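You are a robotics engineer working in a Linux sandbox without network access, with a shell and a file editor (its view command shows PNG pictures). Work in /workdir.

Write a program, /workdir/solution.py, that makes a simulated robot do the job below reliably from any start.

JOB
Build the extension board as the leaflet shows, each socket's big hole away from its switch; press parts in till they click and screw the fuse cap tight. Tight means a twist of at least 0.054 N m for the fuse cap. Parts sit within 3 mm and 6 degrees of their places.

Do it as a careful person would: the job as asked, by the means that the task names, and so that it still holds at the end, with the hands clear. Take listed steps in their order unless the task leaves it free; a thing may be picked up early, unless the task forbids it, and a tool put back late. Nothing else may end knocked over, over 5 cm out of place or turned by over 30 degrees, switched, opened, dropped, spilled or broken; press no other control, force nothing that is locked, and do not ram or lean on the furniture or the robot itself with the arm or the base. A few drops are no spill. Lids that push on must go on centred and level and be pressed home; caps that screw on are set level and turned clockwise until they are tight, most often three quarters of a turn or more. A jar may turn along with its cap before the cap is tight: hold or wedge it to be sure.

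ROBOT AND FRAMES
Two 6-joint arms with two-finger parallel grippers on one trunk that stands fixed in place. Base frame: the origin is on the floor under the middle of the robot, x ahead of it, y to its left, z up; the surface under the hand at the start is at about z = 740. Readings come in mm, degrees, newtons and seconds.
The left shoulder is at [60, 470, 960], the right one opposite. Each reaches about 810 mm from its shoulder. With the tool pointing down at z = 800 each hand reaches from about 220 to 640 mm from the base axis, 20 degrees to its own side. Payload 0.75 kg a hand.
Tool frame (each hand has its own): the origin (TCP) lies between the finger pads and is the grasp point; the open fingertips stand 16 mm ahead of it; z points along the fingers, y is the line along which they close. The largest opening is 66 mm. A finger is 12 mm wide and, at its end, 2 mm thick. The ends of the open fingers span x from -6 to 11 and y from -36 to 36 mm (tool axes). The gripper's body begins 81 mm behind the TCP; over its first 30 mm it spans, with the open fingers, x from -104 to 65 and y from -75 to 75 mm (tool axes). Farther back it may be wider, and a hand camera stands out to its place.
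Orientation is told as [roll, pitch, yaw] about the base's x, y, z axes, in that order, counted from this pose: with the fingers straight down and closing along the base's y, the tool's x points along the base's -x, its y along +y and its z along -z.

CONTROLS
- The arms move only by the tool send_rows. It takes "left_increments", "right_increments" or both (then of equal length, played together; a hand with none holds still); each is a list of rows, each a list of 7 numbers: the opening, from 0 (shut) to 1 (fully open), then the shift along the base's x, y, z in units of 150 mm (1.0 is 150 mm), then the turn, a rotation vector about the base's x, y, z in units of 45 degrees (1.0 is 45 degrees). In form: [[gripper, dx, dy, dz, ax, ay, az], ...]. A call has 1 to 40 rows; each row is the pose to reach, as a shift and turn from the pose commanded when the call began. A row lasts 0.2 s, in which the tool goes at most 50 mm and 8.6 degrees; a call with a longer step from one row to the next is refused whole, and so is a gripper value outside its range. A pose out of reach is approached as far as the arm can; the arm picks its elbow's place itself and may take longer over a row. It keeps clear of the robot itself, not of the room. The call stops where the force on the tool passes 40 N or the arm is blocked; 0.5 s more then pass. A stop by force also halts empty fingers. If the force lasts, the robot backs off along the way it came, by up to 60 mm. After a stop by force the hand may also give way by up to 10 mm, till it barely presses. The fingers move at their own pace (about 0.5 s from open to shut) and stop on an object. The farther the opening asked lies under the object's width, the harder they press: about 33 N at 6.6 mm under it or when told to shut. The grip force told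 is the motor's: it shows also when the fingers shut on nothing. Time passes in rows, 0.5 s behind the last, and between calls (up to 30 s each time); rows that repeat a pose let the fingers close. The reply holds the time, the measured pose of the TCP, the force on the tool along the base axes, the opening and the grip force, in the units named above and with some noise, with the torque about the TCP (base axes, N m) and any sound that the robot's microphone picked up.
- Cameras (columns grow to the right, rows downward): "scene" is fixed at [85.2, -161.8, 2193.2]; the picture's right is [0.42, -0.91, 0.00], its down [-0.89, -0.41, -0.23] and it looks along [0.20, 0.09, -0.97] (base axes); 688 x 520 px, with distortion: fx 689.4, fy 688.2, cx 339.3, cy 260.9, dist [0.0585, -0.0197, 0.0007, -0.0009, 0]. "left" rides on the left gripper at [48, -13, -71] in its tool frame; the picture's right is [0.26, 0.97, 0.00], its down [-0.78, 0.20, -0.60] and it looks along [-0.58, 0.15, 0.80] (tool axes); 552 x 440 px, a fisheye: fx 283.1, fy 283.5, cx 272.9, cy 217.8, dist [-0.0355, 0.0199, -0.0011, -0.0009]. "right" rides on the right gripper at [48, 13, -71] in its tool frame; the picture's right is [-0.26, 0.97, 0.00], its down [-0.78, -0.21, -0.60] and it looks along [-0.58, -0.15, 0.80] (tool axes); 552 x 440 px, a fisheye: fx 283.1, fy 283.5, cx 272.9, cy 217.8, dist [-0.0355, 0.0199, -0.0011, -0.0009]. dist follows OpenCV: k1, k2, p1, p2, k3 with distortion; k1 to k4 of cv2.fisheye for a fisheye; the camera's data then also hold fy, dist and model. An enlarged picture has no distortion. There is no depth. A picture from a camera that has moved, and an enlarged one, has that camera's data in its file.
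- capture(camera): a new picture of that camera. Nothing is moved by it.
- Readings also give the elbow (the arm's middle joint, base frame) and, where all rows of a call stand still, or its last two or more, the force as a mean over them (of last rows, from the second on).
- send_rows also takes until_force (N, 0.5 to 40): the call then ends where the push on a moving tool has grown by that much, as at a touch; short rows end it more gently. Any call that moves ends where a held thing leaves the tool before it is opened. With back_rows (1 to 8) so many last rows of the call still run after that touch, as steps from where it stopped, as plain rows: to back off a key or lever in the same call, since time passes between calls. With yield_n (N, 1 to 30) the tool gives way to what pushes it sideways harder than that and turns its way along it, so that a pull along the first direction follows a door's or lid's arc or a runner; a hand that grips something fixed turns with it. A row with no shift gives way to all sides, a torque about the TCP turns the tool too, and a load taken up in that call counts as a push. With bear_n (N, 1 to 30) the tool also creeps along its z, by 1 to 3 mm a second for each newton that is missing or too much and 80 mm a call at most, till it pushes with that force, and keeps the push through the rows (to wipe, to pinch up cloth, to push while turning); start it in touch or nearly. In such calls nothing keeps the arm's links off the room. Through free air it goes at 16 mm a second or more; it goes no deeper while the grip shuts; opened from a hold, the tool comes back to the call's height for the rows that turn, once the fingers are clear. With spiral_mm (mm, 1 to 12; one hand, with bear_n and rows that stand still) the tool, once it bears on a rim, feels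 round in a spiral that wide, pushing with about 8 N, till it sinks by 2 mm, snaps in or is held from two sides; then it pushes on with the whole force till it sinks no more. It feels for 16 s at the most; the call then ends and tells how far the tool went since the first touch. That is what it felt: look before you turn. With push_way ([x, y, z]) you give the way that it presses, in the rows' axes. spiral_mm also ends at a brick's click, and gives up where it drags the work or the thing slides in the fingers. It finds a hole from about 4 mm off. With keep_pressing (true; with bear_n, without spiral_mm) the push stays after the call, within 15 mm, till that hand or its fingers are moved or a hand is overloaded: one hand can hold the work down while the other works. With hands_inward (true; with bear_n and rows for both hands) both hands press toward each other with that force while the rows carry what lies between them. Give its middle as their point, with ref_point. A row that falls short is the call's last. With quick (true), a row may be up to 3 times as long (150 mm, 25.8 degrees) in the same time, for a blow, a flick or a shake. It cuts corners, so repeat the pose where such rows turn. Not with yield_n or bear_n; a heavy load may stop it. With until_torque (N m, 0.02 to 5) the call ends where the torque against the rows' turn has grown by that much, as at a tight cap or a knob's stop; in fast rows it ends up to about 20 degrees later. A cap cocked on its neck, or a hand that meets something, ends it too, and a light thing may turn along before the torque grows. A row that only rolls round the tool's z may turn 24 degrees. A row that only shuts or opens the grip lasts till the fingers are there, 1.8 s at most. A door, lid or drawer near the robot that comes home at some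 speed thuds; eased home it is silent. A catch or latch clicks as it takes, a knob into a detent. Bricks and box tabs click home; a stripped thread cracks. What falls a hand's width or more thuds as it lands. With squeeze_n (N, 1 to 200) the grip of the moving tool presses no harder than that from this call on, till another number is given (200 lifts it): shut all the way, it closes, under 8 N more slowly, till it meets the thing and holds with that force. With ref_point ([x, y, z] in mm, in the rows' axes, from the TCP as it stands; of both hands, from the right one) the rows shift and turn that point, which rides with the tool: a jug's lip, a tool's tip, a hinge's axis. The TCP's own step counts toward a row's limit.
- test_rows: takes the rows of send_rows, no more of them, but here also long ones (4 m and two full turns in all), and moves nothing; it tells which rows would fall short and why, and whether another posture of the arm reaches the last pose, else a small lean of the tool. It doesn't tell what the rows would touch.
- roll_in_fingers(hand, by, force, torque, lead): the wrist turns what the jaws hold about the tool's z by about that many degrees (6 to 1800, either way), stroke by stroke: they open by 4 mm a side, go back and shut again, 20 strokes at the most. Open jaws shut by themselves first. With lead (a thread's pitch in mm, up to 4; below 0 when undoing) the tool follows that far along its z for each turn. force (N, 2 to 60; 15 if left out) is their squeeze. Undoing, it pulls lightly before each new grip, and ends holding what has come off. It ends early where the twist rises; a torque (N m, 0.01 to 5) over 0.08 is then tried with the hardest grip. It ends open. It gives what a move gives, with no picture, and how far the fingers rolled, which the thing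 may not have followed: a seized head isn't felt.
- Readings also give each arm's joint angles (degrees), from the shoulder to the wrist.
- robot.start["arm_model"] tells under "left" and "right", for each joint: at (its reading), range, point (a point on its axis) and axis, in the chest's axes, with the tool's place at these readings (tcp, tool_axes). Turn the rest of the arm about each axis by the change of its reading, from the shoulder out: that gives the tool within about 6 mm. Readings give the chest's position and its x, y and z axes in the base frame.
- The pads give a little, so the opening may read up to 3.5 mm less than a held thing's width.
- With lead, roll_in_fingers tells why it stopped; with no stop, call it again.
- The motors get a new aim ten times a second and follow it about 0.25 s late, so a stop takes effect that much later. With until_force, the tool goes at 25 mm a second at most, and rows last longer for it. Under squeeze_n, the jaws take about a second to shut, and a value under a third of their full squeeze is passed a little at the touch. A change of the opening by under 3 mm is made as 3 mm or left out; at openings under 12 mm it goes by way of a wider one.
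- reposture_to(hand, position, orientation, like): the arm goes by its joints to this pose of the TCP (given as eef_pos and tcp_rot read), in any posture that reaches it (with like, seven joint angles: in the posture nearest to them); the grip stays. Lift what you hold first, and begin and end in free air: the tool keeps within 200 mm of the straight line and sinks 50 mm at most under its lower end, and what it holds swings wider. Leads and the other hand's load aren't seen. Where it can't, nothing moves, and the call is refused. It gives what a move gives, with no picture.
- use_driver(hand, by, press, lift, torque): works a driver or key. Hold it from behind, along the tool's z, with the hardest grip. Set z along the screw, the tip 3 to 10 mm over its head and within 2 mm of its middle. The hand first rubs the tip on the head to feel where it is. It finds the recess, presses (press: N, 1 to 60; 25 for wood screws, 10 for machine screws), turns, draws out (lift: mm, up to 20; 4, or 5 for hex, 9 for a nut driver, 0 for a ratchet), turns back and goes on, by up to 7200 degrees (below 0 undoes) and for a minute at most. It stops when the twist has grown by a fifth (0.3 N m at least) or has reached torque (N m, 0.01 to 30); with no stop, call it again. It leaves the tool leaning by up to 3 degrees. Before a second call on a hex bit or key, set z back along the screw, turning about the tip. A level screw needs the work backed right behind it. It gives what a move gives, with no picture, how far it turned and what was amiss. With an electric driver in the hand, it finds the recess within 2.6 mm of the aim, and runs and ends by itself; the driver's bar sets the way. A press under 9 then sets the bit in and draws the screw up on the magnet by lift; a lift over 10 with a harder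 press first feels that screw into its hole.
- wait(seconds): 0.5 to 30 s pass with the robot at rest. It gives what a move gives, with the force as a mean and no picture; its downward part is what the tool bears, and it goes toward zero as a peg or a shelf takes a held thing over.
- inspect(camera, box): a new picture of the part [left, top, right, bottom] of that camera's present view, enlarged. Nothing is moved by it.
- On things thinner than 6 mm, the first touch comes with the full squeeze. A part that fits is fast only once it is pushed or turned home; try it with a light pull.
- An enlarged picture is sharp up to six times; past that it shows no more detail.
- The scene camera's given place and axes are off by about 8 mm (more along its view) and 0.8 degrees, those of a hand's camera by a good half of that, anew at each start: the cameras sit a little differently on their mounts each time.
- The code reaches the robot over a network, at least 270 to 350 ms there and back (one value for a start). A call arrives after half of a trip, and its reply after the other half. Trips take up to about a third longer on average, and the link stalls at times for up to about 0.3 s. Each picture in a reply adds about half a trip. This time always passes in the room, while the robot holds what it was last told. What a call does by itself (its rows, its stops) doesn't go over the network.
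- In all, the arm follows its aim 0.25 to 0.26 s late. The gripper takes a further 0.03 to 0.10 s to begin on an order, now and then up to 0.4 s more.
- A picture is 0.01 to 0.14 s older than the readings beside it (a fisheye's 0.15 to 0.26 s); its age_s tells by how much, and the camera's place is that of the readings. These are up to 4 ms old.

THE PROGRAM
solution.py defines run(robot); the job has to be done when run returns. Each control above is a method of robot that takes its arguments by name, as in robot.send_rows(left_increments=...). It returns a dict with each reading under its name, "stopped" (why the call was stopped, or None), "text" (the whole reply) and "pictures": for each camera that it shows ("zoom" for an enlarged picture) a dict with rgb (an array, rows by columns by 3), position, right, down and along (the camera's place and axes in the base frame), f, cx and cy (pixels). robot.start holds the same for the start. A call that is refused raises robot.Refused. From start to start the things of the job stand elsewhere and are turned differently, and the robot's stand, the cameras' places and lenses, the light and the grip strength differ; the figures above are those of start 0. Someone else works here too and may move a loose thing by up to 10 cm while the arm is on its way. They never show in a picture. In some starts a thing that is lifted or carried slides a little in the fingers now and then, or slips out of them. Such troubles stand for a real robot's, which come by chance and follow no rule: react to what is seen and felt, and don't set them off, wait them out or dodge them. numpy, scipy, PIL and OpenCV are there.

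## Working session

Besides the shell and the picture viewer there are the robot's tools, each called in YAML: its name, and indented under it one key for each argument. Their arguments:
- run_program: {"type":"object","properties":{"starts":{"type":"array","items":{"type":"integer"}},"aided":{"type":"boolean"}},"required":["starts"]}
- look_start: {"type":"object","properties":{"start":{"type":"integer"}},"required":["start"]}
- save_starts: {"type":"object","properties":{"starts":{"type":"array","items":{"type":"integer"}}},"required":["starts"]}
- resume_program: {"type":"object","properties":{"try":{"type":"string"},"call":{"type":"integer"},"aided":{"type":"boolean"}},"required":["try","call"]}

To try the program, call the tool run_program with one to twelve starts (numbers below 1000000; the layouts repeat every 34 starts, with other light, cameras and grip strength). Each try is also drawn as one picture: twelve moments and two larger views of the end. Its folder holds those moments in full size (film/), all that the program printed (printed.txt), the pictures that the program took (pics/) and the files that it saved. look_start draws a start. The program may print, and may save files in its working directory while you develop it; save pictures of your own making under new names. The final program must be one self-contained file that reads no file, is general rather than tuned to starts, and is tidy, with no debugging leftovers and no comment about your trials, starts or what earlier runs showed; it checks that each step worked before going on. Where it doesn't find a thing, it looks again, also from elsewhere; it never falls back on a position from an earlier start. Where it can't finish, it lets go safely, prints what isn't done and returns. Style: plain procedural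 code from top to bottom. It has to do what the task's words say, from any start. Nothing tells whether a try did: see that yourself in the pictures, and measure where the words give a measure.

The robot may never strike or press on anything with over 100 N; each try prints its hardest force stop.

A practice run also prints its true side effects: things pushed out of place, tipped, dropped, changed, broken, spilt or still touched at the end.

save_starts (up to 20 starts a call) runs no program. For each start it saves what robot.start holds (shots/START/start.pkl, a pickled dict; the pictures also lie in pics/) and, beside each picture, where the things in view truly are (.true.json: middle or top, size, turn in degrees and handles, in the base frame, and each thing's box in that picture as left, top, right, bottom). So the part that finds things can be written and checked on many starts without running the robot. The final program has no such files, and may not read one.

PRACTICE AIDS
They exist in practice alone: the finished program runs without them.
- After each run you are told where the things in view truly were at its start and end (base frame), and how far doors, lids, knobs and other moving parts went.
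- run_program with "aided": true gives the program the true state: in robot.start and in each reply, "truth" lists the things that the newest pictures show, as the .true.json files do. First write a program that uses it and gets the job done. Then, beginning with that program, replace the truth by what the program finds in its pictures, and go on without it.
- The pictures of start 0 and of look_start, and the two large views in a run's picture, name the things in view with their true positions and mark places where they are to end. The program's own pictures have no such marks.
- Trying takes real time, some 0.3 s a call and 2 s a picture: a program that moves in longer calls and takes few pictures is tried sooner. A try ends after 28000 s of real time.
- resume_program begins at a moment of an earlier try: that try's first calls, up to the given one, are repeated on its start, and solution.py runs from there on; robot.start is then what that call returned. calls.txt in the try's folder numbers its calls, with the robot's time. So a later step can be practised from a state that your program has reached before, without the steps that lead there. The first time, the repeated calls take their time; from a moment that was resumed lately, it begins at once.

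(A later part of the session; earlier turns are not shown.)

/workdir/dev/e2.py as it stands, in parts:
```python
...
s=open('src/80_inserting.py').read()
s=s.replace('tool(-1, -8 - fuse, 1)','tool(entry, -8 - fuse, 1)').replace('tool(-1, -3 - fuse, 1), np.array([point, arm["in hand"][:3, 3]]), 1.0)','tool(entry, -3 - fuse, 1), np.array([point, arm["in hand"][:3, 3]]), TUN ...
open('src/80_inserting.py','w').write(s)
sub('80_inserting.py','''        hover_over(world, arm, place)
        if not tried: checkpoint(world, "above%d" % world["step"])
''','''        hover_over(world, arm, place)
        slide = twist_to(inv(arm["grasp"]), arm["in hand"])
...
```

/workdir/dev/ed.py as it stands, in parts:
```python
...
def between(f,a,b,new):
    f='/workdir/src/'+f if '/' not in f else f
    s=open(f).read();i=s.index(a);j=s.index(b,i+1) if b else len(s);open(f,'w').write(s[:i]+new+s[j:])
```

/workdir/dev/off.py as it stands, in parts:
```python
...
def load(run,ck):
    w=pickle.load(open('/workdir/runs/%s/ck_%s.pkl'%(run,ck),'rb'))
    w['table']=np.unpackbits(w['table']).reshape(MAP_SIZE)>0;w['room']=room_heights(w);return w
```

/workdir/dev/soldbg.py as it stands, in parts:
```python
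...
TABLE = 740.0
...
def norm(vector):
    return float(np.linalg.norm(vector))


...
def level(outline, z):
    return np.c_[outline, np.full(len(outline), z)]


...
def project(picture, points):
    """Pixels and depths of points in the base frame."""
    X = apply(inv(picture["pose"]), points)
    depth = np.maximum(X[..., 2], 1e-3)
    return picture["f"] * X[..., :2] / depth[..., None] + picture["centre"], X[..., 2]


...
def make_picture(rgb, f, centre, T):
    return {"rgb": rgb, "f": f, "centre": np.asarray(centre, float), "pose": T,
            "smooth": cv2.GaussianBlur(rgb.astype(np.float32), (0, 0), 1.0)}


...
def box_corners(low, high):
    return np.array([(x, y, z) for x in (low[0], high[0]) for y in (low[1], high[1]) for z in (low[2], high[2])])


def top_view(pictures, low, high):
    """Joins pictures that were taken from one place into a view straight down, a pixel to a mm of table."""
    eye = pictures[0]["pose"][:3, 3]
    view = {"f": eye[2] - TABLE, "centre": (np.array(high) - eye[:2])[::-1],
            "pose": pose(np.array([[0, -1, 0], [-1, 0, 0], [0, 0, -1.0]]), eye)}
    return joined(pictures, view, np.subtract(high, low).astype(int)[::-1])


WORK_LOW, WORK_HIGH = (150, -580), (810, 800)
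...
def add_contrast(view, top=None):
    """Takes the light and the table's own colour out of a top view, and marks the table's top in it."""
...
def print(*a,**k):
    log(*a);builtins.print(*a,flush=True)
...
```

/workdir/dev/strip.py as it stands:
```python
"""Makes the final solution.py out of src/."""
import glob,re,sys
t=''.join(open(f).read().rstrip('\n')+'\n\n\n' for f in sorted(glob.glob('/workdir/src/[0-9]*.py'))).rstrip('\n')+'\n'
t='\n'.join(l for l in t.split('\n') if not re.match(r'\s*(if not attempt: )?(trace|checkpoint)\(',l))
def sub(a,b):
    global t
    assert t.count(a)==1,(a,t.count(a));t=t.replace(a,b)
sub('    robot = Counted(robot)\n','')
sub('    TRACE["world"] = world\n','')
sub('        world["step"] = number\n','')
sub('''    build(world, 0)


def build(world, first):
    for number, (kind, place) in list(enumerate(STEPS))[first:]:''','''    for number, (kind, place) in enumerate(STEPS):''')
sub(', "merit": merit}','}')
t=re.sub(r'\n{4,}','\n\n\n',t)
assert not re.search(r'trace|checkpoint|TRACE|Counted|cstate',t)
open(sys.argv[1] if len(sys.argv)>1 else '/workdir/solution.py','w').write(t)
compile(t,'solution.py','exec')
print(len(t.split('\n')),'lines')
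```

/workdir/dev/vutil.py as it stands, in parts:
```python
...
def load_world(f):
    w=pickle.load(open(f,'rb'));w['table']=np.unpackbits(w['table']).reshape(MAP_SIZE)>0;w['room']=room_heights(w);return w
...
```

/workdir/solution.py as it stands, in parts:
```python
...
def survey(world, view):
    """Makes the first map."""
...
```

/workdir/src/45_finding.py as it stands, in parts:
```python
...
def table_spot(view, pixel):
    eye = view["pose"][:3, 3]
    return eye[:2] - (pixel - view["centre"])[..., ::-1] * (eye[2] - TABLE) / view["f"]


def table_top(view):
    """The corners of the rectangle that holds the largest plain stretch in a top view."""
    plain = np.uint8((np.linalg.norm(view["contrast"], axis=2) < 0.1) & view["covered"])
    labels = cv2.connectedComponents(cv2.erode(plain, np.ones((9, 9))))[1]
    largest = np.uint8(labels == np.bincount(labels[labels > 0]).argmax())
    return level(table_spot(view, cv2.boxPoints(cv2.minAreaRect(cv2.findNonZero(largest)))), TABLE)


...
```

```bash
cd /workdir; grep -n "PARKED\|ASIDE" src/*.py; cat > dev/w1.py <<'E'
exec(open('/workdir/dev/vutil.py').read())
import glob
os.makedirs('dev/cache/tops',exist_ok=True)
files=sorted(glob.glob('runs/*/tiles.pkl'))[int(sys.argv[1])::2]
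for f in files:
    name=f.split('/')[1]
    tiles=pickle.load(open(f,'rb'))
    if tiles[0]['pose'][2,3]<1800: continue
    tiles=[make_picture(t['rgb'],t['f'],t['centre'],t['pose']) for t in tiles]
    view=add_contrast(top_view(tiles,WORK_LOW,WORK_HIGH))
    plain = np.uint8((np.linalg.norm(view["contrast"], axis=2) < 0.1) & view["covered"])
    pickle.dump({'plain':np.packbits(plain),'shape':plain.shape,'pose':view['pose'],'centre':view['centre'],'f':view['f'],'jpg':cv2.imencode('.jpg',view['rgb'])[1]},open('dev/cache/tops/%s.pkl'%name,'wb'))
    n,labels,stats,_=cv2.connectedComponentsWithStats(cv2.erode(plain,np.ones((9,9))))
    areas=np.sort(stats[1:,4])[::-1][:4]//1000
    print(name,view['top'][:,:2].min(0).round(),view['top'][:,:2].max(0).round(),areas,flush=True)
E
(python3 dev/w1.py 0 > v/w1a.txt &  python3 dev/w1.py 1 > v/w1b.txt; wait); cat v/w1a.txt v/w1b.txt | sort | awk '{print}' | cut -c1-90 | tail -100
```

```text
src/55_moving.py:3:PARKED = {hand: backward(hand, pose(rz(-side * 97) @ DOWN, (30, side * 235, 1010)))
src/55_moving.py:5:ASIDE = {hand: backward(hand, pose(rz(side * 20) @ DOWN, (330, side * 520, 1050)))
src/55_moving.py:136:    return norm(arm["target"] - PARKED[arm["hand"]]) < 10
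src/55_moving.py:142:            travel(world, arm, PARKED[hand])
src/75_handling.py:145:        travel(world, empty, PARKED[empty["hand"]])
src/90_main.py:5:    for postures in (PARKED, ASIDE):
049_start7 [ 196. -579.] [810. 592.] [423  33   0   0]
051_start16 [ 248. -399.] [810. 800.] [390   0   0   0]
051_start20 [ 199. -547.] [810. 625.] [411  38   0   0]
051_start3 [ 254. -426.] [810. 765.] [373   7   3   1]
051_start7 [ 196. -579.] [810. 592.] [423  33   0   0]
053_start20 [ 199. -547.] [810. 625.] [411  38   0   0]
053_start7 [ 196. -579.] [810. 592.] [423  33   0   0]
054_start13 [ 179. -499.] [823. 685.] [427  42   0   0]
054_start16 [ 248. -399.] [810. 800.] [390   0   0   0]
054_start2 [ 216. -463.] [810. 743.] [417   2   0   0]
054_start23 [ 208. -460.] [810. 725.] [404   8   1   0]
054_start26 [ 202. -420.] [827. 775.] [414   0   0   0]
054_start28 [ 190. -579.] [810. 595.] [416   6   0   0]
054_start6 [ 257. -454.] [822. 745.] [369   7   0   0]
054_start7 [ 196. -579.] [810. 592.] [423  33   0   0]
061_start6 [ 257. -454.] [821. 744.] [481   7   0   0]
062_start40 [ 258. -440.] [810. 761.] [374  10   0   0]
062_start41 [ 206. -579.] [810. 604.] [405  75  10   0]
062_start50 [ 253. -430.] [810. 756.] [367  10   7   4]
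062_start57 [ 201. -456.] [810. 739.] [412   9   0   0]
062_start61 [ 198. -522.] [826. 675.] [410  43   0   0]
062_start63 [ 252. -512.] [810. 667.] [368  32   0   0]
062_start67 [ 211. -566.] [816. 643.] [380  68   0   0]
063_start6 [ 257. -454.] [822. 745.] [477   7   0   0]
064_start35 [ 170. -383.] [818. 801.] [389   0   0   0]
064_start36 [ 195. -466.] [816. 710.] [416  19   0   0]
064_start37 [ 262. -413.] [810. 775.] [373   0   0   0]
064_start38 [ 205. -516.] [810. 685.] [417  33   0   0]
064_start39 [ 250. -412.] [813. 769.] [385   5   0   0]
064_start42 [ 179. -468.] [819. 720.] [417  28   0   0]
064_start97 [ 244. -550.] [828. 652.] [370  62   0   0]
064_start98 [ 216. -528.] [814. 648.] [407  55   0   0]
065_start43 [ 212. -569.] [810. 622.] [414  75   3   1]
065_start45 [ 191. -511.] [815. 671.] [392  39   0   0]
065_start46 [ 185. -565.] [819. 604.] [407  60   0   0]
065_start47 [ 178. -491.] [810. 700.] [381  26   0   0]
065_start48 [ 198. -485.] [810. 709.] [426  26   0   0]
065_start49 [ 220. -395.] [810. 800.] [418   0   0   0]
065_start51 [ 247. -412.] [833. 771.] [378   6   6   0]
065_start52 [ 180. -455.] [810. 743.] [428   1   0   0]
065_start53 [ 194. -549.] [819. 631.] [430  59   0   0]
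065_start54 [ 200. -565.] [814. 611.] [410  60   0   0]
065_start55 [ 207. -411.] [810. 776.] [404   0   0   0]
066_start48 [ 198. -485.] [810. 708.] [432  26   0   0]
067_start48 [ 199. -485.] [810. 709.] [424  26   0   0]
068_start47 [ 175. -491.] [815. 700.] [424  26   8   1]
069_start47 [ 175. -491.] [815. 700.] [424  26   7   1]
070_start47 [ 175. -491.] [815. 700.] [424  26   7   1]
071_start56 [ 193. -427.] [810. 755.] [394   1   0   0]
071_start58 [ 270. -417.] [810. 764.] [320  11   0   0]
071_start59 [ 189. -428.] [815. 758.] [400   0   0   0]
071_start60 [ 220. -430.] [810. 771.] [405   0   0   0]
071_start62 [ 216. -572.] [810. 595.] [395  87   0   0]
071_start65 [ 183. -437.] [810. 757.] [413   2   0   0]
071_start66 [ 194. -549.] [810. 615.] [411   4   0   0]
071_start68 [ 204. -544.] [813. 622.] [415  70   0   0]
071_start69 [ 189. -393.] [810. 800.] [403   0   0   0]
071_start70 [ 200. -486.] [810. 705.] [418  26   0   0]
071_start71 [ 260. -429.] [810. 766.] [380  10   0   0]
072_start68 [ 204. -544.] [814. 622.] [554  70   4   2]
073_start51 [ 247. -412.] [832. 771.] [518   6   5   0]
077_start76 [ 212. -480.] [810. 672.] [388   0   0   0]
077_start79 [ 229. -524.] [810. 674.] [383  41   0   0]
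077_start80 [ 178. -579.] [810. 595.] [422  89   0   0]
077_start81 [ 183. -509.] [810. 654.] [422  61   0   0]
077_start85 [ 243. -395.] [818. 790.] [393   6   0   0]
077_start86 [ 207. -455.] [818. 728.] [409  16   0   0]
077_start87 [ 216. -570.] [810. 603.] [419   3   0   0]
077_start88 [ 212. -539.] [810. 638.] [408  15   0   0]
077_start89 [ 207. -395.] [826. 801.] [400   0   0   0]
077_start90 [ 191. -417.] [810. 767.] [440   0   0   0]
077_start91 [ 192. -451.] [817. 743.] [398   8   8   0]
077_start92 [ 244. -425.] [816. 739.] [326  17   1   0]
078_start76 [ 212. -480.] [810. 672.] [530   0]
079_start100 [ 186. -546.] [825. 647.] [402  50   3   0]
079_start101 [ 193. -579.] [810. 600.] [377   5   0   0]
079_start102 [ 200. -552.] [821. 634.] [423  75   0   0]
079_start80 [ 178. -579.] [810. 595.] [422  89   0   0]
079_start85 [ 243. -395.] [818. 790.] [393   6   0   0]
079_start88 [ 212. -539.] [810. 638.] [408  15   0   0]
079_start91 [ 192. -451.] [817. 743.] [398   8   8   0]
079_start93 [ 201. -410.] [810. 653.] [334   0   0   0]
079_start94 [ 191. -429.] [818. 756.] [426   1   0   0]
079_start95 [ 212. -520.] [810. 676.] [403  37   0   0]
079_start96 [ 207. -561.] [810. 619.] [413  35   0   0]
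079_start99 [ 236. -401.] [810. 793.] [319   6   6   1]
080_start102 [ 200. -552.] [820. 633.] [453  75   0   0]
081_start93 [ 201. -410.] [810. 653.] [459   4   1   1]
082_start103 [ 205. -372.] [810. 800.] [387   0   0   0]
082_start104 [ 190. -457.] [810. 726.] [419   5   0   0]
082_start105 [ 259. -424.] [810. 779.] [386   0   0   0]
082_start106 [ 214. -507.] [810. 677.] [401  35   0   0]
082_start107 [ 249. -407.] [810. 793.] [380   1   0   0]
082_start108 [ 255. -468.] [810. 699.] [357  40   0   0]
082_start109 [ 199. -552.] [826. 646.] [405  10   4   0]
082_start110 [204.  21.] [810. 800.] [202 173   1   0]
082_start111 [ 207. -566.] [810. 618.] [408  85   4   2]
082_start112 [ 272. -384.] [810. 800.] [350   0   0   0]
082_start113 [ 201. -514.] [810. 682.] [409  47   0   0]
082_start114 [ 194. -561.] [810. 628.] [410  65   0   0]
```

```bash
cd /workdir; cat > dev/w2.py <<'E'
exec(open('dev/ed.py').read())
between('45_finding.py','def table_top(view):','def add_contrast(', '''def table_top(view):
    """The corners of the rectangle that holds the large plain stretches before the robot in a top view."""
    plain = np.uint8((np.linalg.norm(view["contrast"], axis=2) < 0.1) & view["covered"])
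    labels = cv2.connectedComponents(cv2.erode(plain, np.ones((9, 9))))[1]
    ahead = np.rint(project(view, box_corners((280, -300, TABLE), (600, 500, TABLE)))[0]).astype(int)
    (left, top), (right, bottom) = ahead.min(0), ahead.max(0)
    areas = np.bincount(labels[top:bottom, left:right].ravel())[1:]
    stretches = np.uint8(np.isin(labels, 1 + np.flatnonzero(areas > areas.max() / 20)))
    return level(table_spot(view, cv2.boxPoints(cv2.minAreaRect(cv2.findNonZero(stretches)))), TABLE)


''')
E
cat dev/ed.py; python3 dev/w2.py; grep -n "def table_top" -A14 src/45_finding.py; cat > dev/w3.py <<'E'
exec(open('/workdir/dev/vutil.py').read())
old={l.split()[0]:l for l in open('v/w1a.txt').readlines()+open('v/w1b.txt').readlines()}
import re
for f in sorted(glob.glob('dev/cache/tops/*.pkl')):
    d=pickle.load(open(f,'rb'));name=os.path.basename(f)[:-4]
    plain=np.unpackbits(d['plain'])[:d['shape'][0]*d['shape'][1]].reshape(d['shape'])
    view={'pose':d['pose'],'centre':d['centre'],'f':d['f'],'covered':plain>0,'contrast':np.zeros(plain.shape+(3,),np.float32)}
    top=table_top(view)[:,:2]
    o=np.array([float(x) for x in re.findall(r'-?\d+\.',old[name])][:4]);n=np.r_[top.min(0),top.max(0)].round()
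    if abs(o-n).max()>3 or n[3]-n[1]<1150: print(name,o,n)
E
python3 dev/w3.py
```

```text
def sub(f,a,b):
    f='/workdir/src/'+f if '/' not in f else f
    s=open(f).read();assert s.count(a)==1,(f,a,s.count(a));open(f,'w').write(s.replace(a,b))
def between(f,a,b,new):
    f='/workdir/src/'+f if '/' not in f else f
    s=open(f).read();i=s.index(a);j=s.index(b,i+1) if b else len(s);open(f,'w').write(s[:i]+new+s[j:])
62:def table_top(view):
63-    """The corners of the rectangle that holds the large plain stretches before the robot in a top view."""
64-    plain = np.uint8((np.linalg.norm(view["contrast"], axis=2) < 0.1) & view["covered"])
65-    labels = cv2.connectedComponents(cv2.erode(plain, np.ones((9, 9))))[1]
66-    ahead = np.rint(project(view, box_corners((280, -300, TABLE), (600, 500, TABLE)))[0]).astype(int)
67-    (left, top), (right, bottom) = ahead.min(0), ahead.max(0)
68-    areas = np.bincount(labels[top:bottom, left:right].ravel())[1:]
69-    stretches = np.uint8(np.isin(labels, 1 + np.flatnonzero(areas > areas.max() / 20)))
70-    return level(table_spot(view, cv2.boxPoints(cv2.minAreaRect(cv2.findNonZero(stretches)))), TABLE)
71-
72-
73-def add_contrast(view, top=None):
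74-    """Takes the light and the table's own colour out of a top view, and marks the table's top in it."""
75-    size = view["rgb"].shape[1::-1]
76-    small = cv2.resize(view["smooth"], None, fx=1 / 6, fy=1 / 6, interpolation=cv2.INTER_AREA) + 1
011_start8 [ 187. -441.  814.  697.] [ 187. -441.  814.  697.]
049_start15 [ 205. -342.  810.  800.] [ 205. -342.  810.  800.]
079_start93 [ 201. -410.  810.  653.] [ 201. -410.  810.  653.]
081_start93 [ 201. -410.  810.  653.] [ 201. -410.  810.  653.]
082_start110 [204.  21. 810. 800.] [ 204. -435.  810.  800.]
```

```bash
cd /workdir; cat > dev/w4.py <<'E'
exec(open('/workdir/dev/vutil.py').read())
w=load_world('runs/082_start110/ck_cal.pkl') if False else pickle.load(open('runs/082_start110/ck_cal.pkl','rb'))
tiles=[make_picture(t['rgb'],t['f'],t['centre'],t['pose']) for t in pickle.load(open('runs/082_start110/tiles.pkl','rb'))]
view=add_contrast(top_view(tiles,WORK_LOW,WORK_HIGH))
w2={'arms':w['arms']}
survey(w2,view)
for t in w2['things']: print(t['kind'],t['pose'][:2,3].round(),round(t['merit'],2))
E
time python3 dev/w4.py; python3 dev/strip.py; awk 'length>120' solution.py; grep -n "open(\|pickle\|import " solution.py; grep -n "#" solution.py | grep -v "# ----" | cut -c1-170
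```

```text
shell [443. 208.] 0.78
cover [ 611. -171.] 0.95
block [582. 203.] 0.89
frame [599. 527.] 0.61
socket [605.  20.] 0.97
socket [326. 186.] 0.94
live rail [239. 490.] 0.86
earth rail [348. 438.] 0.84
neutral rail [301. 505.] 0.83
cap [434.  11.] 0.98
surge guard [ 380. -241.] 0.98
switch [542. -75.] 0.91
switch [ 310. -132.] 0.9
holder [526.   5.] 0.9
switch [477.  -4.] 0.89
switch [ 266. -296.] 0.89
lamp [333. 110.] 0.63
charger [ 197. -111.] 0.63
2650 lines
7:import contextlib
8:import itertools
10:import cv2
11:import numpy as np
12:from scipy.linalg import block_diag
13:from scipy.optimize import linprog
14:from scipy.spatial.transform import Rotation
218:# The board's frame has its origin under the middle of the shell, x along its length away from the
219:# surge guard and y toward the sockets. Each part's frame has its origin under its middle.
280:# Sections of a finger in the tool's frame: z, its span in x, and its span outward from the pad.
612:# Joint angles are those that the motors read. An arm's calibration turns them into true poses.
613:# The joints are soft, so a motor's aim has to lead the joint by its friction, sag and load.
866:# How each kind can rest: (tilt, turn about its own axis before the tilt), the usual way first.
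1103:# The room is a map of heights with cells of 1 mm. What clears it stays clear when raised.
1384:# An arm's errors: six joint offsets, the shift and tilt of its foot, the shift and turn of its camera.
1452:# A part that no hand can take straight to its place is put down on the way, as often as it takes.
1454:# Ways to hold each kind: the part's axis along which the fingers close, the width, the point between
1455:# the pads, how low and how far to the side of it a fingertip may go, the most tilt, and a cost.
1456:# The cover is held by its upper half, since the sockets come up into its windows under the fingertips.
1479:# How far the tool should lean on a part that is put in, with the camera higher and lower, and the cost of leaning
1480:# farther: the camera has to see a round part's foot, the cover must not pivot in the fingers, and the wrist has to
1481:# turn the cap about its axis.
1696:# A thing is loose, held, seated in the board, dropped, or gone from where the map had it.
2121:# A part is tilted so that one corner of its foot dips into the hole, with room to spare. The corner is
2122:# then moved against the hole's walls, and the part is righted as it goes down along them. The frame and
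2123:# the cover are guided over too short a way for that, so they are lined up closely and lowered level.
2130:# Each kind's foot: its size and its tilts along x and y; the room that its corner is given; and how far
2131:# under the rim it lies when dipped, when fully worked in and when seated. The cap goes over its neck, so
2132:# its foot is that neck and its room lies outward.
2270:    # A stage: sideways in x and y (in spares), depth, tilt along x and y, push along x and y, and its rows.
2271:    # The board gives way to the push, so the part keeps on moving to stay in touch with the walls.
2481:# The wrist turns it stroke by stroke with a light grip, which slips before the thread could strip.
real	0m42.446s
user	0m42.390s
sys	0m0.224s
```

run_program:
  starts: [110,115,116,117,118,119,120,121,122,123,124,125]

```text
start 110: the program ran to its end; ended at 2663 s after 1123 calls; force stops 0; side effects: none; picture: runs/083_start110/film.png
truly, at the start (base frame, mm): board shell middle [449.0, 159.0, 757.0], turned 87.0 degrees; earth rail middle [355.0, 379.0, 748.0], turned 86.0 degrees; neutral rail middle [309.0, 444.0, 748.0], turned -89.0 degrees; live rail middle [248.0, 433.0, 748.0], turned -89.0 degrees; cartridge fuse middle [569.0, 101.0, 760.0], turned -107.0 degrees; surge guard middle [387.0, -276.0, 748.0], turned -150.0 degrees; grid frame middle [651.0, 450.0, 746.0], turned -17.0 degrees; socket module middle [262.0, 228.0, 754.0], turned -89.0 degrees; switch module middle [492.0, -36.0, 751.0], turned -130.0 degrees; socket module middle [333.0, 137.0, 754.0], turned -76.0 degrees; switch module middle [274.0, -316.0, 751.0], turned -89.0 degrees; socket module middle [609.0, -23.0, 754.0], turned -5.0 degrees; switch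 module middle [546.0, -102.0, 751.0], turned -86.0 degrees; socket module middle [324.0, -7.0, 754.0], turned 46.0 degrees; switch module middle [310.0, -181.0, 751.0], turned 55.0 degrees; charging module middle [278.0, -109.0, 751.0], turned 170.0 degrees
truly, at the end (base frame, mm): board shell middle [439.0, 174.0, 757.0], turned 83.0 degrees; earth rail middle [414.0, 197.0, 754.0], turned 83.0 degrees; neutral rail middle [441.0, 194.0, 754.0], turned -97.0 degrees; live rail middle [468.0, 191.0, 754.0], turned 83.0 degrees; cartridge fuse middle [454.0, 58.0, 796.0], turned -112.0 degrees; grid frame middle [439.0, 174.0, 775.0], turned 83.0 degrees; socket module middle [421.0, 225.0, 778.0], turned 83.0 degrees; switch module middle [468.0, 166.0, 778.0], turned 82.0 degrees; socket module middle [408.0, 121.0, 778.0], turned 82.0 degrees; switch module middle [481.0, 269.0, 778.0], turned 83.0 degrees; socket module middle [428.0, 276.0, 778.0], turned 83.0 degrees; switch module middle [475.0, 218.0, 778.0], turned -96.0 degrees; socket module middle [414.0, 173.0, 778.0], turned 83.0 degrees; switch module middle [461.0, 115.0, 778.0], turned 83.0 degrees; charging module middle [401.0, 72.0, 778.0], turned -97.0 degrees; fuse holder middle [454.0, 58.0, 782.0], turned -2.0 degrees
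Setback: the surge guard lies outside its place.
The extension board is built and its fuse cap is tight.

start 115: the program ran to its end; ended at 2286 s after 1061 calls; force stops 0; side effects: none; picture: runs/083_start115/film.png
truly, at the start (base frame, mm): board shell middle [445.0, 57.0, 757.0], turned -91.0 degrees; earth rail middle [369.0, 437.0, 748.0], turned 93.0 degrees; neutral rail middle [312.0, 446.0, 748.0], turned 80.0 degrees; live rail middle [243.0, 396.0, 748.0], turned -90.0 degrees; cartridge fuse middle [559.0, 110.0, 760.0], turned -101.0 degrees; surge guard middle [276.0, -333.0, 748.0], turned 137.0 degrees; grid frame middle [527.0, 412.0, 746.0], turned -94.0 degrees; socket module middle [313.0, 229.0, 754.0], turned -14.0 degrees; switch module middle [412.0, -248.0, 751.0], turned 15.0 degrees; socket module middle [342.0, 125.0, 754.0], turned -76.0 degrees; switch module middle [277.0, -429.0, 751.0], turned -77.0 degrees; socket module middle [271.0, 116.0, 754.0], turned 160.0 degrees; switch module middle [343.0, -248.0, 751.0], turned 179.0 degrees; socket module middle [370.0, -127.0, 754.0], turned 7.0 degrees; switch module middle [411.0, -352.0, 751.0], turned -134.0 degrees; charging module middle [321.0, 25.0, 751.0], turned 20.0 degrees
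truly, at the end (base frame, mm): board shell middle [451.0, 57.0, 757.0], turned -95.0 degrees; earth rail middle [476.0, 34.0, 754.0], turned -95.0 degrees; neutral rail middle [449.0, 37.0, 754.0], turned 85.0 degrees; live rail middle [422.0, 40.0, 754.0], turned 85.0 degrees; cartridge fuse middle [431.0, 173.0, 796.0], turned 75.0 degrees; surge guard middle [461.0, 165.0, 754.0], turned -94.0 degrees; grid frame middle [451.0, 57.0, 775.0], turned -95.0 degrees; socket module middle [465.0, -44.0, 778.0], turned -95.0 degrees; switch module middle [416.0, 12.0, 778.0], turned -95.0 degrees; socket module middle [475.0, 59.0, 778.0], turned -95.0 degrees; switch module middle [412.0, -39.0, 778.0], turned -94.0 degrees; socket module middle [480.0, 111.0, 778.0], turned -96.0 degrees; switch module middle [421.0, 64.0, 778.0], turned 84.0 degrees; socket module middle [470.0, 7.0, 778.0], turned -95.0 degrees; switch module middle [426.0, 116.0, 778.0], turned -95.0 degrees; charging module middle [485.0, 161.0, 778.0], turned 84.0 degrees
The extension board is built and its fuse cap is tight.

start 116: the program ran to its end; ended at 2290 s after 1039 calls; force stops 0; side effects: none; picture: runs/083_start116/film.png
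truly, at the start (base frame, mm): board shell middle [446.0, 128.0, 757.0], turned -89.0 degrees; earth rail middle [359.0, 372.0, 748.0], turned 93.0 degrees; neutral rail middle [314.0, 468.0, 748.0], turned -85.0 degrees; live rail middle [242.0, 437.0, 748.0], turned -98.0 degrees; surge guard middle [246.0, -164.0, 748.0], turned -166.0 degrees; grid frame middle [516.0, 466.0, 746.0], turned -82.0 degrees; socket module middle [299.0, 190.0, 754.0], turned -82.0 degrees; switch module middle [589.0, -25.0, 751.0], turned -96.0 degrees; socket module middle [613.0, 175.0, 754.0], turned 93.0 degrees; switch module middle [304.0, -170.0, 751.0], turned -177.0 degrees; socket module middle [344.0, -258.0, 754.0], turned -167.0 degrees; switch module middle [254.0, -242.0, 751.0], turned 5.0 degrees; socket module middle [253.0, -33.0, 754.0], turned -150.0 degrees; switch module middle [346.0, -96.0, 751.0], turned -15.0 degrees; charging module middle [286.0, 76.0, 751.0], turned -173.0 degrees; pilot lamp middle [414.0, 387.0, 747.0], turned -94.0 degrees
truly, at the end (base frame, mm): board shell middle [452.0, 130.0, 757.0], turned -91.0 degrees; earth rail middle [478.0, 109.0, 754.0], turned 89.0 degrees; neutral rail middle [452.0, 110.0, 754.0], turned 89.0 degrees; live rail middle [425.0, 110.0, 754.0], turned -91.0 degrees; grid frame middle [452.0, 130.0, 775.0], turned -91.0 degrees; socket module middle [477.0, 185.0, 778.0], turned -91.0 degrees; switch module middle [422.0, 135.0, 778.0], turned -90.0 degrees; socket module middle [473.0, 30.0, 778.0], turned -91.0 degrees; switch module middle [423.0, 187.0, 778.0], turned 88.0 degrees; socket module middle [475.0, 81.0, 778.0], turned -92.0 degrees; switch module middle [419.0, 31.0, 778.0],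 turned -90.0 degrees; socket module middle [476.0, 133.0, 778.0], turned -91.0 degrees; switch module middle [421.0, 83.0, 778.0], turned -90.0 degrees; charging module middle [478.0, 235.0, 778.0], turned -90.0 degrees; pilot lamp middle [423.0, 217.0, 779.0], turned 16.0 degrees; fuse holder middle [424.0, 244.0, 782.0], turned 104.0 degrees
Setback: the fingers don't get down round the fuse.
The extension board is built and its fuse cap is tight.

start 117: the program ran to its end; ended at 2166 s after 991 calls; force stops 1, the hardest at 48 N; side effects: none; picture: runs/083_start117/film.png
truly, at the start (base frame, mm): board shell middle [441.0, 254.0, 757.0], turned -88.0 degrees; earth rail middle [394.0, 592.0, 748.0], turned -98.0 degrees; neutral rail middle [324.0, 542.0, 748.0], turned 85.0 degrees; live rail middle [271.0, 626.0, 748.0], turned 82.0 degrees; surge guard middle [398.0, -65.0, 748.0], turned 176.0 degrees; grid frame middle [563.0, 621.0, 746.0], turned 53.0 degrees; socket module middle [336.0, 332.0, 754.0], turned 80.0 degrees; switch module middle [445.0, -157.0, 751.0], turned 55.0 degrees; socket module middle [258.0, 369.0, 754.0], turned -125.0 degrees; switch module middle [337.0, 146.0, 751.0], turned 122.0 degrees; socket module middle [450.0, 44.0, 754.0], turned 75.0 degrees; switch module middle [334.0, -258.0, 751.0], turned 154.0 degrees; socket module middle [374.0, 68.0, 754.0], turned -103.0 degrees; switch module middle [356.0, -181.0, 751.0], turned -48.0 degrees; pilot lamp middle [335.0, 209.0, 747.0], turned -10.0 degrees; fuse holder middle [272.0, 115.0, 750.0], turned 66.0 degrees
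truly, at the end (base frame, mm): board shell middle [446.0, 255.0, 757.0], turned -91.0 degrees; earth rail middle [473.0, 234.0, 754.0], turned 89.0 degrees; neutral rail middle [446.0, 235.0, 754.0], turned -91.0 degrees; live rail middle [419.0, 235.0, 754.0], turned -91.0 degrees; surge guard middle [448.0, 363.0, 754.0], turned -90.0 degrees; grid frame middle [446.0, 255.0, 775.0], turned -91.0 degrees; socket module middle [469.0, 207.0, 778.0], turned -91.0 degrees; switch module middle [415.0, 208.0, 778.0], turned -91.0 degrees; socket module middle [468.0, 155.0, 778.0], turned -92.0 degrees; switch module middle [414.0, 156.0, 778.0], turned -90.0 degrees; socket module middle [470.0, 259.0, 778.0], turned -91.0 degrees; switch module middle [416.0, 260.0, 778.0], turned -91.0 degrees; socket module middle [471.0, 311.0, 778.0], turned -91.0 degrees; switch module middle [417.0, 312.0, 778.0], turned 89.0 degrees; charging module middle [472.0, 361.0, 778.0], turned 88.0 degrees; pilot lamp middle [418.0, 342.0, 779.0], turned 103.0 degrees
Setback: the frame has slipped out of the fingers.
Setback: the cover has slipped out of the fingers.
Setback: the fingers don't get down round the fuse.
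The extension board is built and its fuse cap is tight.

start 118: the program ran to its end; ended at 2421 s after 1124 calls; force stops 0; side effects: none; picture: runs/083_start118/film.png
truly, at the start (base frame, mm): board shell middle [487.0, 171.0, 757.0], turned -90.0 degrees; earth rail middle [441.0, 526.0, 748.0], turned -85.0 degrees; neutral rail middle [396.0, 531.0, 748.0], turned -86.0 degrees; live rail middle [319.0, 436.0, 748.0], turned -68.0 degrees; cartridge fuse middle [592.0, 112.0, 760.0], turned -85.0 degrees; surge guard middle [400.0, -107.0, 748.0], turned -119.0 degrees; grid frame middle [581.0, 536.0, 746.0], turned 65.0 degrees; socket module middle [314.0, 256.0, 754.0], turned -93.0 degrees; switch module middle [302.0, 30.0, 751.0], turned -131.0 degrees; socket module middle [385.0, 265.0, 754.0], turned -164.0 degrees; switch module middle [655.0, 98.0, 751.0], turned -146.0 degrees; socket module middle [329.0, 136.0, 754.0], turned 26.0 degrees; switch module middle [449.0, -335.0, 751.0], turned 151.0 degrees; socket module middle [385.0, 64.0, 754.0], turned -98.0 degrees; switch module middle [345.0, -242.0, 751.0], turned -78.0 degrees; charging module middle [437.0, -31.0, 751.0], turned 174.0 degrees
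truly, at the end (base frame, mm): board shell middle [483.0, 161.0, 757.0], turned -88.0 degrees; earth rail middle [510.0, 141.0, 754.0], turned 92.0 degrees; neutral rail middle [483.0, 141.0, 754.0], turned 92.0 degrees; live rail middle [456.0, 140.0, 754.0], turned 92.0 degrees; cartridge fuse middle [449.0, 272.0, 796.0], turned 153.0 degrees; surge guard middle [479.0, 268.0, 754.0], turned -88.0 degrees; grid frame middle [483.0, 161.0, 775.0], turned -88.0 degrees; socket module middle [508.0, 113.0, 778.0], turned -88.0 degrees; switch module middle [451.0, 215.0, 778.0], turned 91.0 degrees; socket module middle [507.0, 165.0, 778.0], turned -88.0 degrees; switch module middle [454.0, 111.0, 778.0], turned 91.0 degrees; socket module middle [505.0, 217.0, 778.0], turned -87.0 degrees; switch module middle [456.0, 60.0, 778.0], turned -87.0 degrees; socket module middle [510.0, 61.0, 778.0], turned -88.0 degrees; switch module middle [453.0, 163.0, 778.0], turned 91.0 degrees; charging module middle [503.0, 267.0, 778.0], turned -88.0 degrees
Setback: the surge guard isn't where it was.
Setback: the charger has slipped out of the fingers.
Setback: the socket has slid in the fingers.
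Setback: the cover has slipped out of the fingers.
The extension board is built and its fuse cap is tight.

start 119: the program ran to its end; ended at 2818 s after 1131 calls; force stops 0; side effects: none; picture: runs/083_start119/film.png
truly, at the start (base frame, mm): board shell middle [503.0, 178.0, 757.0], turned -90.0 degrees; earth rail middle [441.0, 541.0, 748.0], turned -97.0 degrees; neutral rail middle [372.0, 463.0, 748.0], turned -98.0 degrees; live rail middle [286.0, 486.0, 748.0], turned -96.0 degrees; cartridge fuse middle [614.0, 150.0, 760.0], turned -89.0 degrees; surge guard middle [657.0, 66.0, 748.0], turned 29.0 degrees; grid frame middle [632.0, 537.0, 746.0], turned -18.0 degrees; socket module middle [565.0, 389.0, 754.0], turned 172.0 degrees; switch module middle [514.0, -314.0, 751.0], turned -28.0 degrees; socket module middle [448.0, 372.0, 754.0], turned 73.0 degrees; switch module middle [404.0, 68.0, 751.0], turned -160.0 degrees; socket module middle [325.0, 137.0, 754.0], turned -44.0 degrees; switch module middle [457.0, -186.0, 751.0], turned -12.0 degrees; socket module middle [372.0, -187.0, 754.0], turned 153.0 degrees; switch module middle [310.0, -126.0, 751.0], turned 16.0 degrees; charging module middle [367.0, -75.0, 751.0], turned -143.0 degrees
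truly, at the end (base frame, mm): board shell middle [505.0, 177.0, 757.0], turned -87.0 degrees; earth rail middle [532.0, 159.0, 754.0], turned 93.0 degrees; neutral rail middle [505.0, 157.0, 754.0], turned -87.0 degrees; live rail middle [478.0, 156.0, 754.0], turned -87.0 degrees; cartridge fuse middle [468.0, 289.0, 796.0], turned 123.0 degrees; surge guard middle [498.0, 285.0, 754.0], turned 93.0 degrees; grid frame middle [505.0, 177.0, 775.0], turned -87.0 degrees; socket module middle [528.0, 182.0, 778.0], turned -87.0 degrees; switch module middle [474.0, 179.0, 778.0], turned -88.0 degrees; socket module middle [534.0, 79.0, 778.0], turned -87.0 degrees; switch module middle [477.0, 128.0, 778.0], turned 92.0 degrees; socket module middle [525.0, 234.0, 778.0], turned -87.0 degrees; switch module middle [471.0, 231.0, 778.0], turned -88.0 degrees; socket module middle [531.0, 131.0, 778.0], turned -87.0 degrees; switch module middle [480.0, 76.0, 778.0], turned 92.0 degrees; charging module middle [523.0, 284.0, 778.0], turned -86.0 degrees
Setback: the frame has slid in the fingers.
Setback: the frame has slipped out of the fingers.
Setback: no socket is to be found.
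Setback: the switch isn't where it was.
Setback: the cover has slipped out of the fingers.
The extension board is built and its fuse cap is tight.

start 120: the program ran to its end; ended at 2394 s after 1140 calls; force stops 0; side effects: none; picture: runs/083_start120/film.png
truly, at the start (base frame, mm): board shell middle [435.0, 130.0, 757.0], turned -90.0 degrees; earth rail middle [409.0, 421.0, 748.0], turned 70.0 degrees; neutral rail middle [314.0, 432.0, 748.0], turned -89.0 degrees; live rail middle [268.0, 491.0, 748.0], turned -86.0 degrees; cartridge fuse middle [607.0, 128.0, 760.0], turned -66.0 degrees; surge guard middle [253.0, -198.0, 748.0], turned 23.0 degrees; grid frame middle [572.0, 458.0, 746.0], turned -109.0 degrees; socket module middle [267.0, 237.0, 754.0], turned 85.0 degrees; switch module middle [404.0, -153.0, 751.0], turned 158.0 degrees; socket module middle [301.0, 143.0, 754.0], turned -2.0 degrees; switch module middle [634.0, 42.0, 751.0], turned -117.0 degrees; socket module middle [258.0, -26.0, 754.0], turned -6.0 degrees; switch module middle [526.0, -28.0, 751.0], turned 96.0 degrees; socket module middle [342.0, 247.0, 754.0], turned -91.0 degrees; switch module middle [338.0, -130.0, 751.0], turned 135.0 degrees; charging module middle [344.0, 46.0, 751.0], turned 180.0 degrees
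truly, at the end (base frame, mm): board shell middle [436.0, 127.0, 757.0], turned -88.0 degrees; earth rail middle [464.0, 108.0, 754.0], turned -88.0 degrees; neutral rail middle [437.0, 107.0, 754.0], turned 93.0 degrees; live rail middle [410.0, 106.0, 754.0], turned -87.0 degrees; surge guard middle [431.0, 235.0, 754.0], turned 92.0 degrees; grid frame middle [436.0, 127.0, 775.0], turned -88.0 degrees; socket module middle [462.0, 80.0, 778.0], turned -88.0 degrees; switch module middle [403.0, 182.0, 778.0], turned 91.0 degrees; socket module middle [457.0, 184.0, 778.0], turned -87.0 degrees; switch module middle [410.0, 26.0, 778.0], turned 91.0 degrees; socket module middle [460.0, 132.0, 778.0], turned -88.0 degrees; switch module middle [408.0, 78.0, 778.0], turned -87.0 degrees; socket module middle [464.0, 28.0, 778.0], turned -88.0 degrees; switch module middle [406.0, 130.0, 778.0], turned 92.0 degrees; charging module middle [455.0, 234.0, 778.0], turned 92.0 degrees; pilot lamp middle [402.0, 212.0, 779.0], turned 126.0 degrees
Setback: the frame has slid in the fingers.
Setback: the frame has slid in the fingers.
Setback: the frame has slid in the fingers.
Setback: the frame has slid in the fingers.
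The extension board is built and its fuse cap is tight.

start 121: the program ran to its end; ended at 2436 s after 1114 calls; force stops 0; side effects: none; picture: runs/083_start121/film.png
truly, at the start (base frame, mm): board shell middle [438.0, 19.0, 757.0], turned -91.0 degrees; earth rail middle [411.0, 366.0, 748.0], turned -92.0 degrees; neutral rail middle [319.0, 328.0, 748.0], turned -104.0 degrees; live rail middle [260.0, 265.0, 748.0], turned -87.0 degrees; cartridge fuse middle [536.0, -38.0, 760.0], turned -94.0 degrees; surge guard middle [361.0, -393.0, 748.0], turned 41.0 degrees; grid frame middle [566.0, 339.0, 746.0], turned 84.0 degrees; socket module middle [331.0, 147.0, 754.0], turned -94.0 degrees; switch module middle [243.0, -32.0, 751.0], turned 169.0 degrees; socket module middle [339.0, 58.0, 754.0], turned 5.0 degrees; switch module middle [607.0, 17.0, 751.0], turned -149.0 degrees; socket module middle [321.0, -33.0, 754.0], turned 123.0 degrees; switch module middle [360.0, -485.0, 751.0], turned 116.0 degrees; socket module middle [377.0, -165.0, 754.0], turned -178.0 degrees; switch module middle [256.0, -263.0, 751.0], turned -28.0 degrees; charging module middle [304.0, -192.0, 751.0], turned -65.0 degrees
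truly, at the end (base frame, mm): board shell middle [443.0, 24.0, 757.0], turned -93.0 degrees; earth rail middle [469.0, 3.0, 754.0], turned 87.0 degrees; neutral rail middle [442.0, 4.0, 754.0], turned 87.0 degrees; live rail middle [415.0, 6.0, 754.0], turned 87.0 degrees; surge guard middle [448.0, 132.0, 754.0], turned 88.0 degrees; grid frame middle [443.0, 24.0, 775.0], turned -93.0 degrees; socket module middle [467.0, 27.0, 778.0], turned -93.0 degrees; switch module middle [413.0, 30.0, 778.0], turned 87.0 degrees; socket module middle [470.0, 79.0, 778.0], turned -93.0 degrees; switch module middle [408.0, -74.0, 778.0], turned 86.0 degrees; socket module middle [465.0, -25.0, 778.0], turned -93.0 degrees; switch module middle [416.0, 82.0, 778.0], turned -92.0 degrees; socket module middle [462.0, -77.0, 778.0], turned -92.0 degrees; switch module middle [411.0, -22.0, 778.0], turned 86.0 degrees; charging module middle [472.0, 129.0, 778.0], turned 87.0 degrees; pilot lamp middle [417.0, 112.0, 779.0], turned -3.0 degrees
Setback: the switch has slid in the fingers.
Setback: the switch has slid in the fingers.
Setback: the cover has slipped out of the fingers.
The extension board is built and its fuse cap is tight.

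start 122: the program ran to its end; ended at 2071 s after 970 calls; force stops 0; side effects: none; picture: runs/083_start122/film.png
truly, at the start (base frame, mm): board shell middle [444.0, 45.0, 757.0], turned -95.0 degrees; earth rail middle [425.0, 328.0, 748.0], turned -69.0 degrees; neutral rail middle [325.0, 348.0, 748.0], turned -100.0 degrees; live rail middle [256.0, 412.0, 748.0], turned 93.0 degrees; surge guard middle [284.0, -407.0, 748.0], turned -48.0 degrees; grid frame middle [650.0, 294.0, 746.0], turned 9.0 degrees; socket module middle [276.0, 169.0, 754.0], turned 135.0 degrees; switch module middle [269.0, -188.0, 751.0], turned 7.0 degrees; socket module middle [307.0, -2.0, 754.0], turned 70.0 degrees; switch module middle [592.0, -239.0, 751.0], turned -56.0 degrees; socket module middle [380.0, -157.0, 754.0], turned 155.0 degrees; switch module middle [600.0, -131.0, 751.0], turned 87.0 degrees; socket module middle [308.0, -251.0, 754.0], turned -69.0 degrees; switch module middle [354.0, -315.0, 751.0], turned -92.0 degrees; charging module middle [269.0, -85.0, 751.0], turned -90.0 degrees; pilot lamp middle [335.0, 100.0, 747.0], turned 176.0 degrees
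truly, at the end (base frame, mm): board shell middle [438.0, 32.0, 757.0], turned -92.0 degrees; earth rail middle [464.0, 11.0, 754.0], turned 88.0 degrees; neutral rail middle [437.0, 12.0, 754.0], turned 88.0 degrees; live rail middle [410.0, 14.0, 754.0], turned -92.0 degrees; surge guard middle [442.0, 140.0, 754.0], turned 89.0 degrees; grid frame middle [438.0, 32.0, 775.0], turned -92.0 degrees; socket module middle [464.0, 87.0, 778.0], turned -92.0 degrees; switch module middle [404.0, -66.0, 778.0], turned -92.0 degrees; socket module middle [462.0, 35.0, 778.0], turned -92.0 degrees; switch module middle [408.0, 38.0, 778.0], turned 88.0 degrees; socket module middle [460.0, -17.0, 778.0], turned -92.0 degrees; switch module middle [406.0, -14.0, 778.0], turned -91.0 degrees; socket module middle [458.0, -69.0, 778.0], turned -92.0 degrees; switch module middle [410.0, 90.0, 778.0], turned -91.0 degrees; charging module middle [466.0, 137.0, 778.0], turned 87.0 degrees; pilot lamp middle [412.0, 120.0, 779.0], turned -2.0 degrees
Setback: the switch isn't where it was.
The extension board is built and its fuse cap is tight.

start 123: the program ran to its end; ended at 2046 s after 945 calls; force stops 0; side effects: none; picture: runs/083_start123/film.png
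truly, at the start (base frame, mm): board shell middle [444.0, 163.0, 757.0], turned -88.0 degrees; earth rail middle [375.0, 490.0, 748.0], turned -90.0 degrees; neutral rail middle [330.0, 457.0, 748.0], turned 92.0 degrees; live rail middle [257.0, 516.0, 748.0], turned 83.0 degrees; cartridge fuse middle [563.0, 191.0, 760.0], turned -108.0 degrees; surge guard middle [299.0, -54.0, 748.0], turned 110.0 degrees; grid frame middle [521.0, 486.0, 746.0], turned 58.0 degrees; socket module middle [261.0, 323.0, 754.0], turned -65.0 degrees; switch module middle [558.0, 58.0, 751.0], turned 137.0 degrees; socket module middle [299.0, 242.0, 754.0], turned -120.0 degrees; switch module middle [380.0, -64.0, 751.0], turned -149.0 degrees; socket module middle [263.0, 157.0, 754.0], turned -61.0 degrees; switch module middle [441.0, -25.0, 751.0], turned 128.0 degrees; socket module middle [252.0, 23.0, 754.0], turned -65.0 degrees; switch module middle [240.0, -67.0, 751.0], turned -130.0 degrees; charging module middle [297.0, -121.0, 751.0], turned -10.0 degrees
truly, at the end (base frame, mm): board shell middle [446.0, 158.0, 757.0], turned -86.0 degrees; earth rail middle [475.0, 139.0, 754.0], turned -86.0 degrees; neutral rail middle [448.0, 138.0, 754.0], turned 94.0 degrees; live rail middle [421.0, 136.0, 754.0], turned -86.0 degrees; cartridge fuse middle [408.0, 269.0, 796.0], turned -175.0 degrees; surge guard middle [439.0, 265.0, 754.0], turned 93.0 degrees; grid frame middle [446.0, 158.0, 775.0], turned -86.0 degrees; socket module middle [477.0, 60.0, 778.0], turned -86.0 degrees; switch module middle [424.0, 56.0, 778.0], turned 93.0 degrees; socket module middle [470.0, 163.0, 778.0], turned -86.0 degrees; switch module middle [416.0, 160.0, 778.0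], turned 93.0 degrees; socket module middle [466.0, 215.0, 778.0], turned -85.0 degrees; switch module middle [420.0, 108.0, 778.0], turned 93.0 degrees; socket module middle [474.0, 111.0, 778.0], turned -86.0 degrees; switch module middle [413.0, 211.0, 778.0], turned 93.0 degrees; charging module middle [463.0, 265.0, 778.0], turned 94.0 degrees
Setback: the live rail isn't where it was.
The extension board is built and its fuse cap is tight.

start 124: the program ran to its end; ended at 2333 s after 1015 calls; force stops 0; side effects: none; picture: runs/083_start124/film.png
truly, at the start (base frame, mm): board shell middle [439.0, 207.0, 757.0], turned -90.0 degrees; earth rail middle [438.0, 529.0, 748.0], turned 104.0 degrees; neutral rail middle [369.0, 470.0, 748.0], turned -84.0 degrees; live rail middle [304.0, 587.0, 748.0], turned 85.0 degrees; surge guard middle [607.0, -88.0, 748.0], turned -169.0 degrees; grid frame middle [624.0, 533.0, 746.0], turned 102.0 degrees; socket module middle [268.0, 406.0, 754.0], turned 177.0 degrees; switch module middle [319.0, -131.0, 751.0], turned 140.0 degrees; socket module middle [311.0, 246.0, 754.0], turned 12.0 degrees; switch module middle [611.0, -6.0, 751.0], turned -73.0 degrees; socket module middle [304.0, 152.0, 754.0], turned 96.0 degrees; switch module middle [322.0, -218.0, 751.0], turned 139.0 degrees; socket module middle [315.0, -9.0, 754.0], turned 47.0 degrees; switch module middle [258.0, -122.0, 751.0], turned 12.0 degrees; charging module middle [245.0, -41.0, 751.0], turned -27.0 degrees; pilot lamp middle [385.0, 25.0, 747.0], turned -3.0 degrees
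truly, at the end (base frame, mm): board shell middle [468.0, 211.0, 757.0], turned -80.0 degrees; earth rail middle [498.0, 196.0, 754.0], turned -80.0 degrees; neutral rail middle [472.0, 191.0, 754.0], turned -80.0 degrees; live rail middle [445.0, 187.0, 754.0], turned -80.0 degrees; grid frame middle [468.0, 211.0, 775.0], turned -80.0 degrees; socket module middle [509.0, 117.0, 778.0], turned -80.0 degrees; switch module middle [438.0, 210.0, 778.0], turned 99.0 degrees; socket module middle [500.0, 168.0, 778.0], turned -80.0 degrees; switch module middle [456.0, 107.0, 778.0], turned 100.0 degrees; socket module middle [491.0, 219.0, 778.0], turned -80.0 degrees; switch module middle [429.0, 261.0, 778.0], turned -81.0 degrees; socket module middle [482.0, 270.0, 778.0], turned -80.0 degrees; switch module middle [447.0, 158.0, 778.0], turned 99.0 degrees; charging module middle [473.0, 319.0, 778.0], turned -80.0 degrees; pilot lamp middle [423.0, 290.0, 779.0], turned 11.0 degrees; fuse holder middle [419.0, 317.0, 782.0], turned 104.0 degrees
Setback: the left camera's views of the shell don't agree.
Setback: the fingers don't get down round the fuse.
The extension board is built and its fuse cap is tight.

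start 125: the program ran to its end; ended at 2221 s after 1001 calls; force stops 0; side effects: none; picture: runs/083_start125/film.png
truly, at the start (base frame, mm): board shell middle [420.0, 108.0, 757.0], turned -92.0 degrees; earth rail middle [423.0, 486.0, 748.0], turned -96.0 degrees; neutral rail middle [319.0, 497.0, 748.0], turned -84.0 degrees; live rail middle [248.0, 402.0, 748.0], turned -79.0 degrees; cartridge fuse middle [549.0, 95.0, 760.0], turned -101.0 degrees; surge guard middle [578.0, -18.0, 748.0], turned 101.0 degrees; grid frame middle [560.0, 429.0, 746.0], turned -96.0 degrees; socket module middle [429.0, 324.0, 754.0], turned -177.0 degrees; switch module middle [297.0, 269.0, 751.0], turned -88.0 degrees; socket module middle [250.0, 176.0, 754.0], turned -78.0 degrees; switch module middle [412.0, -184.0, 751.0], turned -84.0 degrees; socket module middle [246.0, 95.0, 754.0], turned -16.0 degrees; switch module middle [303.0, -374.0, 751.0], turned 18.0 degrees; socket module middle [284.0, -87.0, 754.0], turned 109.0 degrees; switch module middle [329.0, -169.0, 751.0], turned -57.0 degrees; charging module middle [284.0, -260.0, 751.0], turned -65.0 degrees
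truly, at the end (base frame, mm): board shell middle [420.0, 109.0, 757.0], turned -96.0 degrees; earth rail middle [445.0, 86.0, 754.0], turned 84.0 degrees; neutral rail middle [418.0, 89.0, 754.0], turned -96.0 degrees; live rail middle [391.0, 92.0, 754.0], turned 84.0 degrees; cartridge fuse middle [401.0, 224.0, 796.0], turned 83.0 degrees; grid frame middle [420.0, 109.0, 775.0], turned -96.0 degrees; socket module middle [450.0, 162.0, 778.0], turned -96.0 degrees; switch module middle [396.0, 168.0, 778.0], turned 83.0 degrees; socket module middle [433.0, 7.0, 778.0], turned -96.0 degrees; switch module middle [391.0, 116.0, 778.0], turned 83.0 degrees; socket module middle [444.0, 110.0, 778.0], turned -96.0 degrees; switch module middle [385.0, 64.0, 778.0], turned -95.0 degrees; socket module middle [439.0, 59.0, 778.0], turned -96.0 degrees; switch module middle [380.0, 13.0, 778.0], turned -95.0 degrees; charging module middle [455.0, 212.0, 778.0], turned -96.0 degrees; pilot lamp middle [399.0, 198.0, 779.0], turned 46.0 degrees
Setback: the switch isn't where it was.
Setback: the lamp isn't where it was.
The extension board is built and its fuse cap is tight.
```

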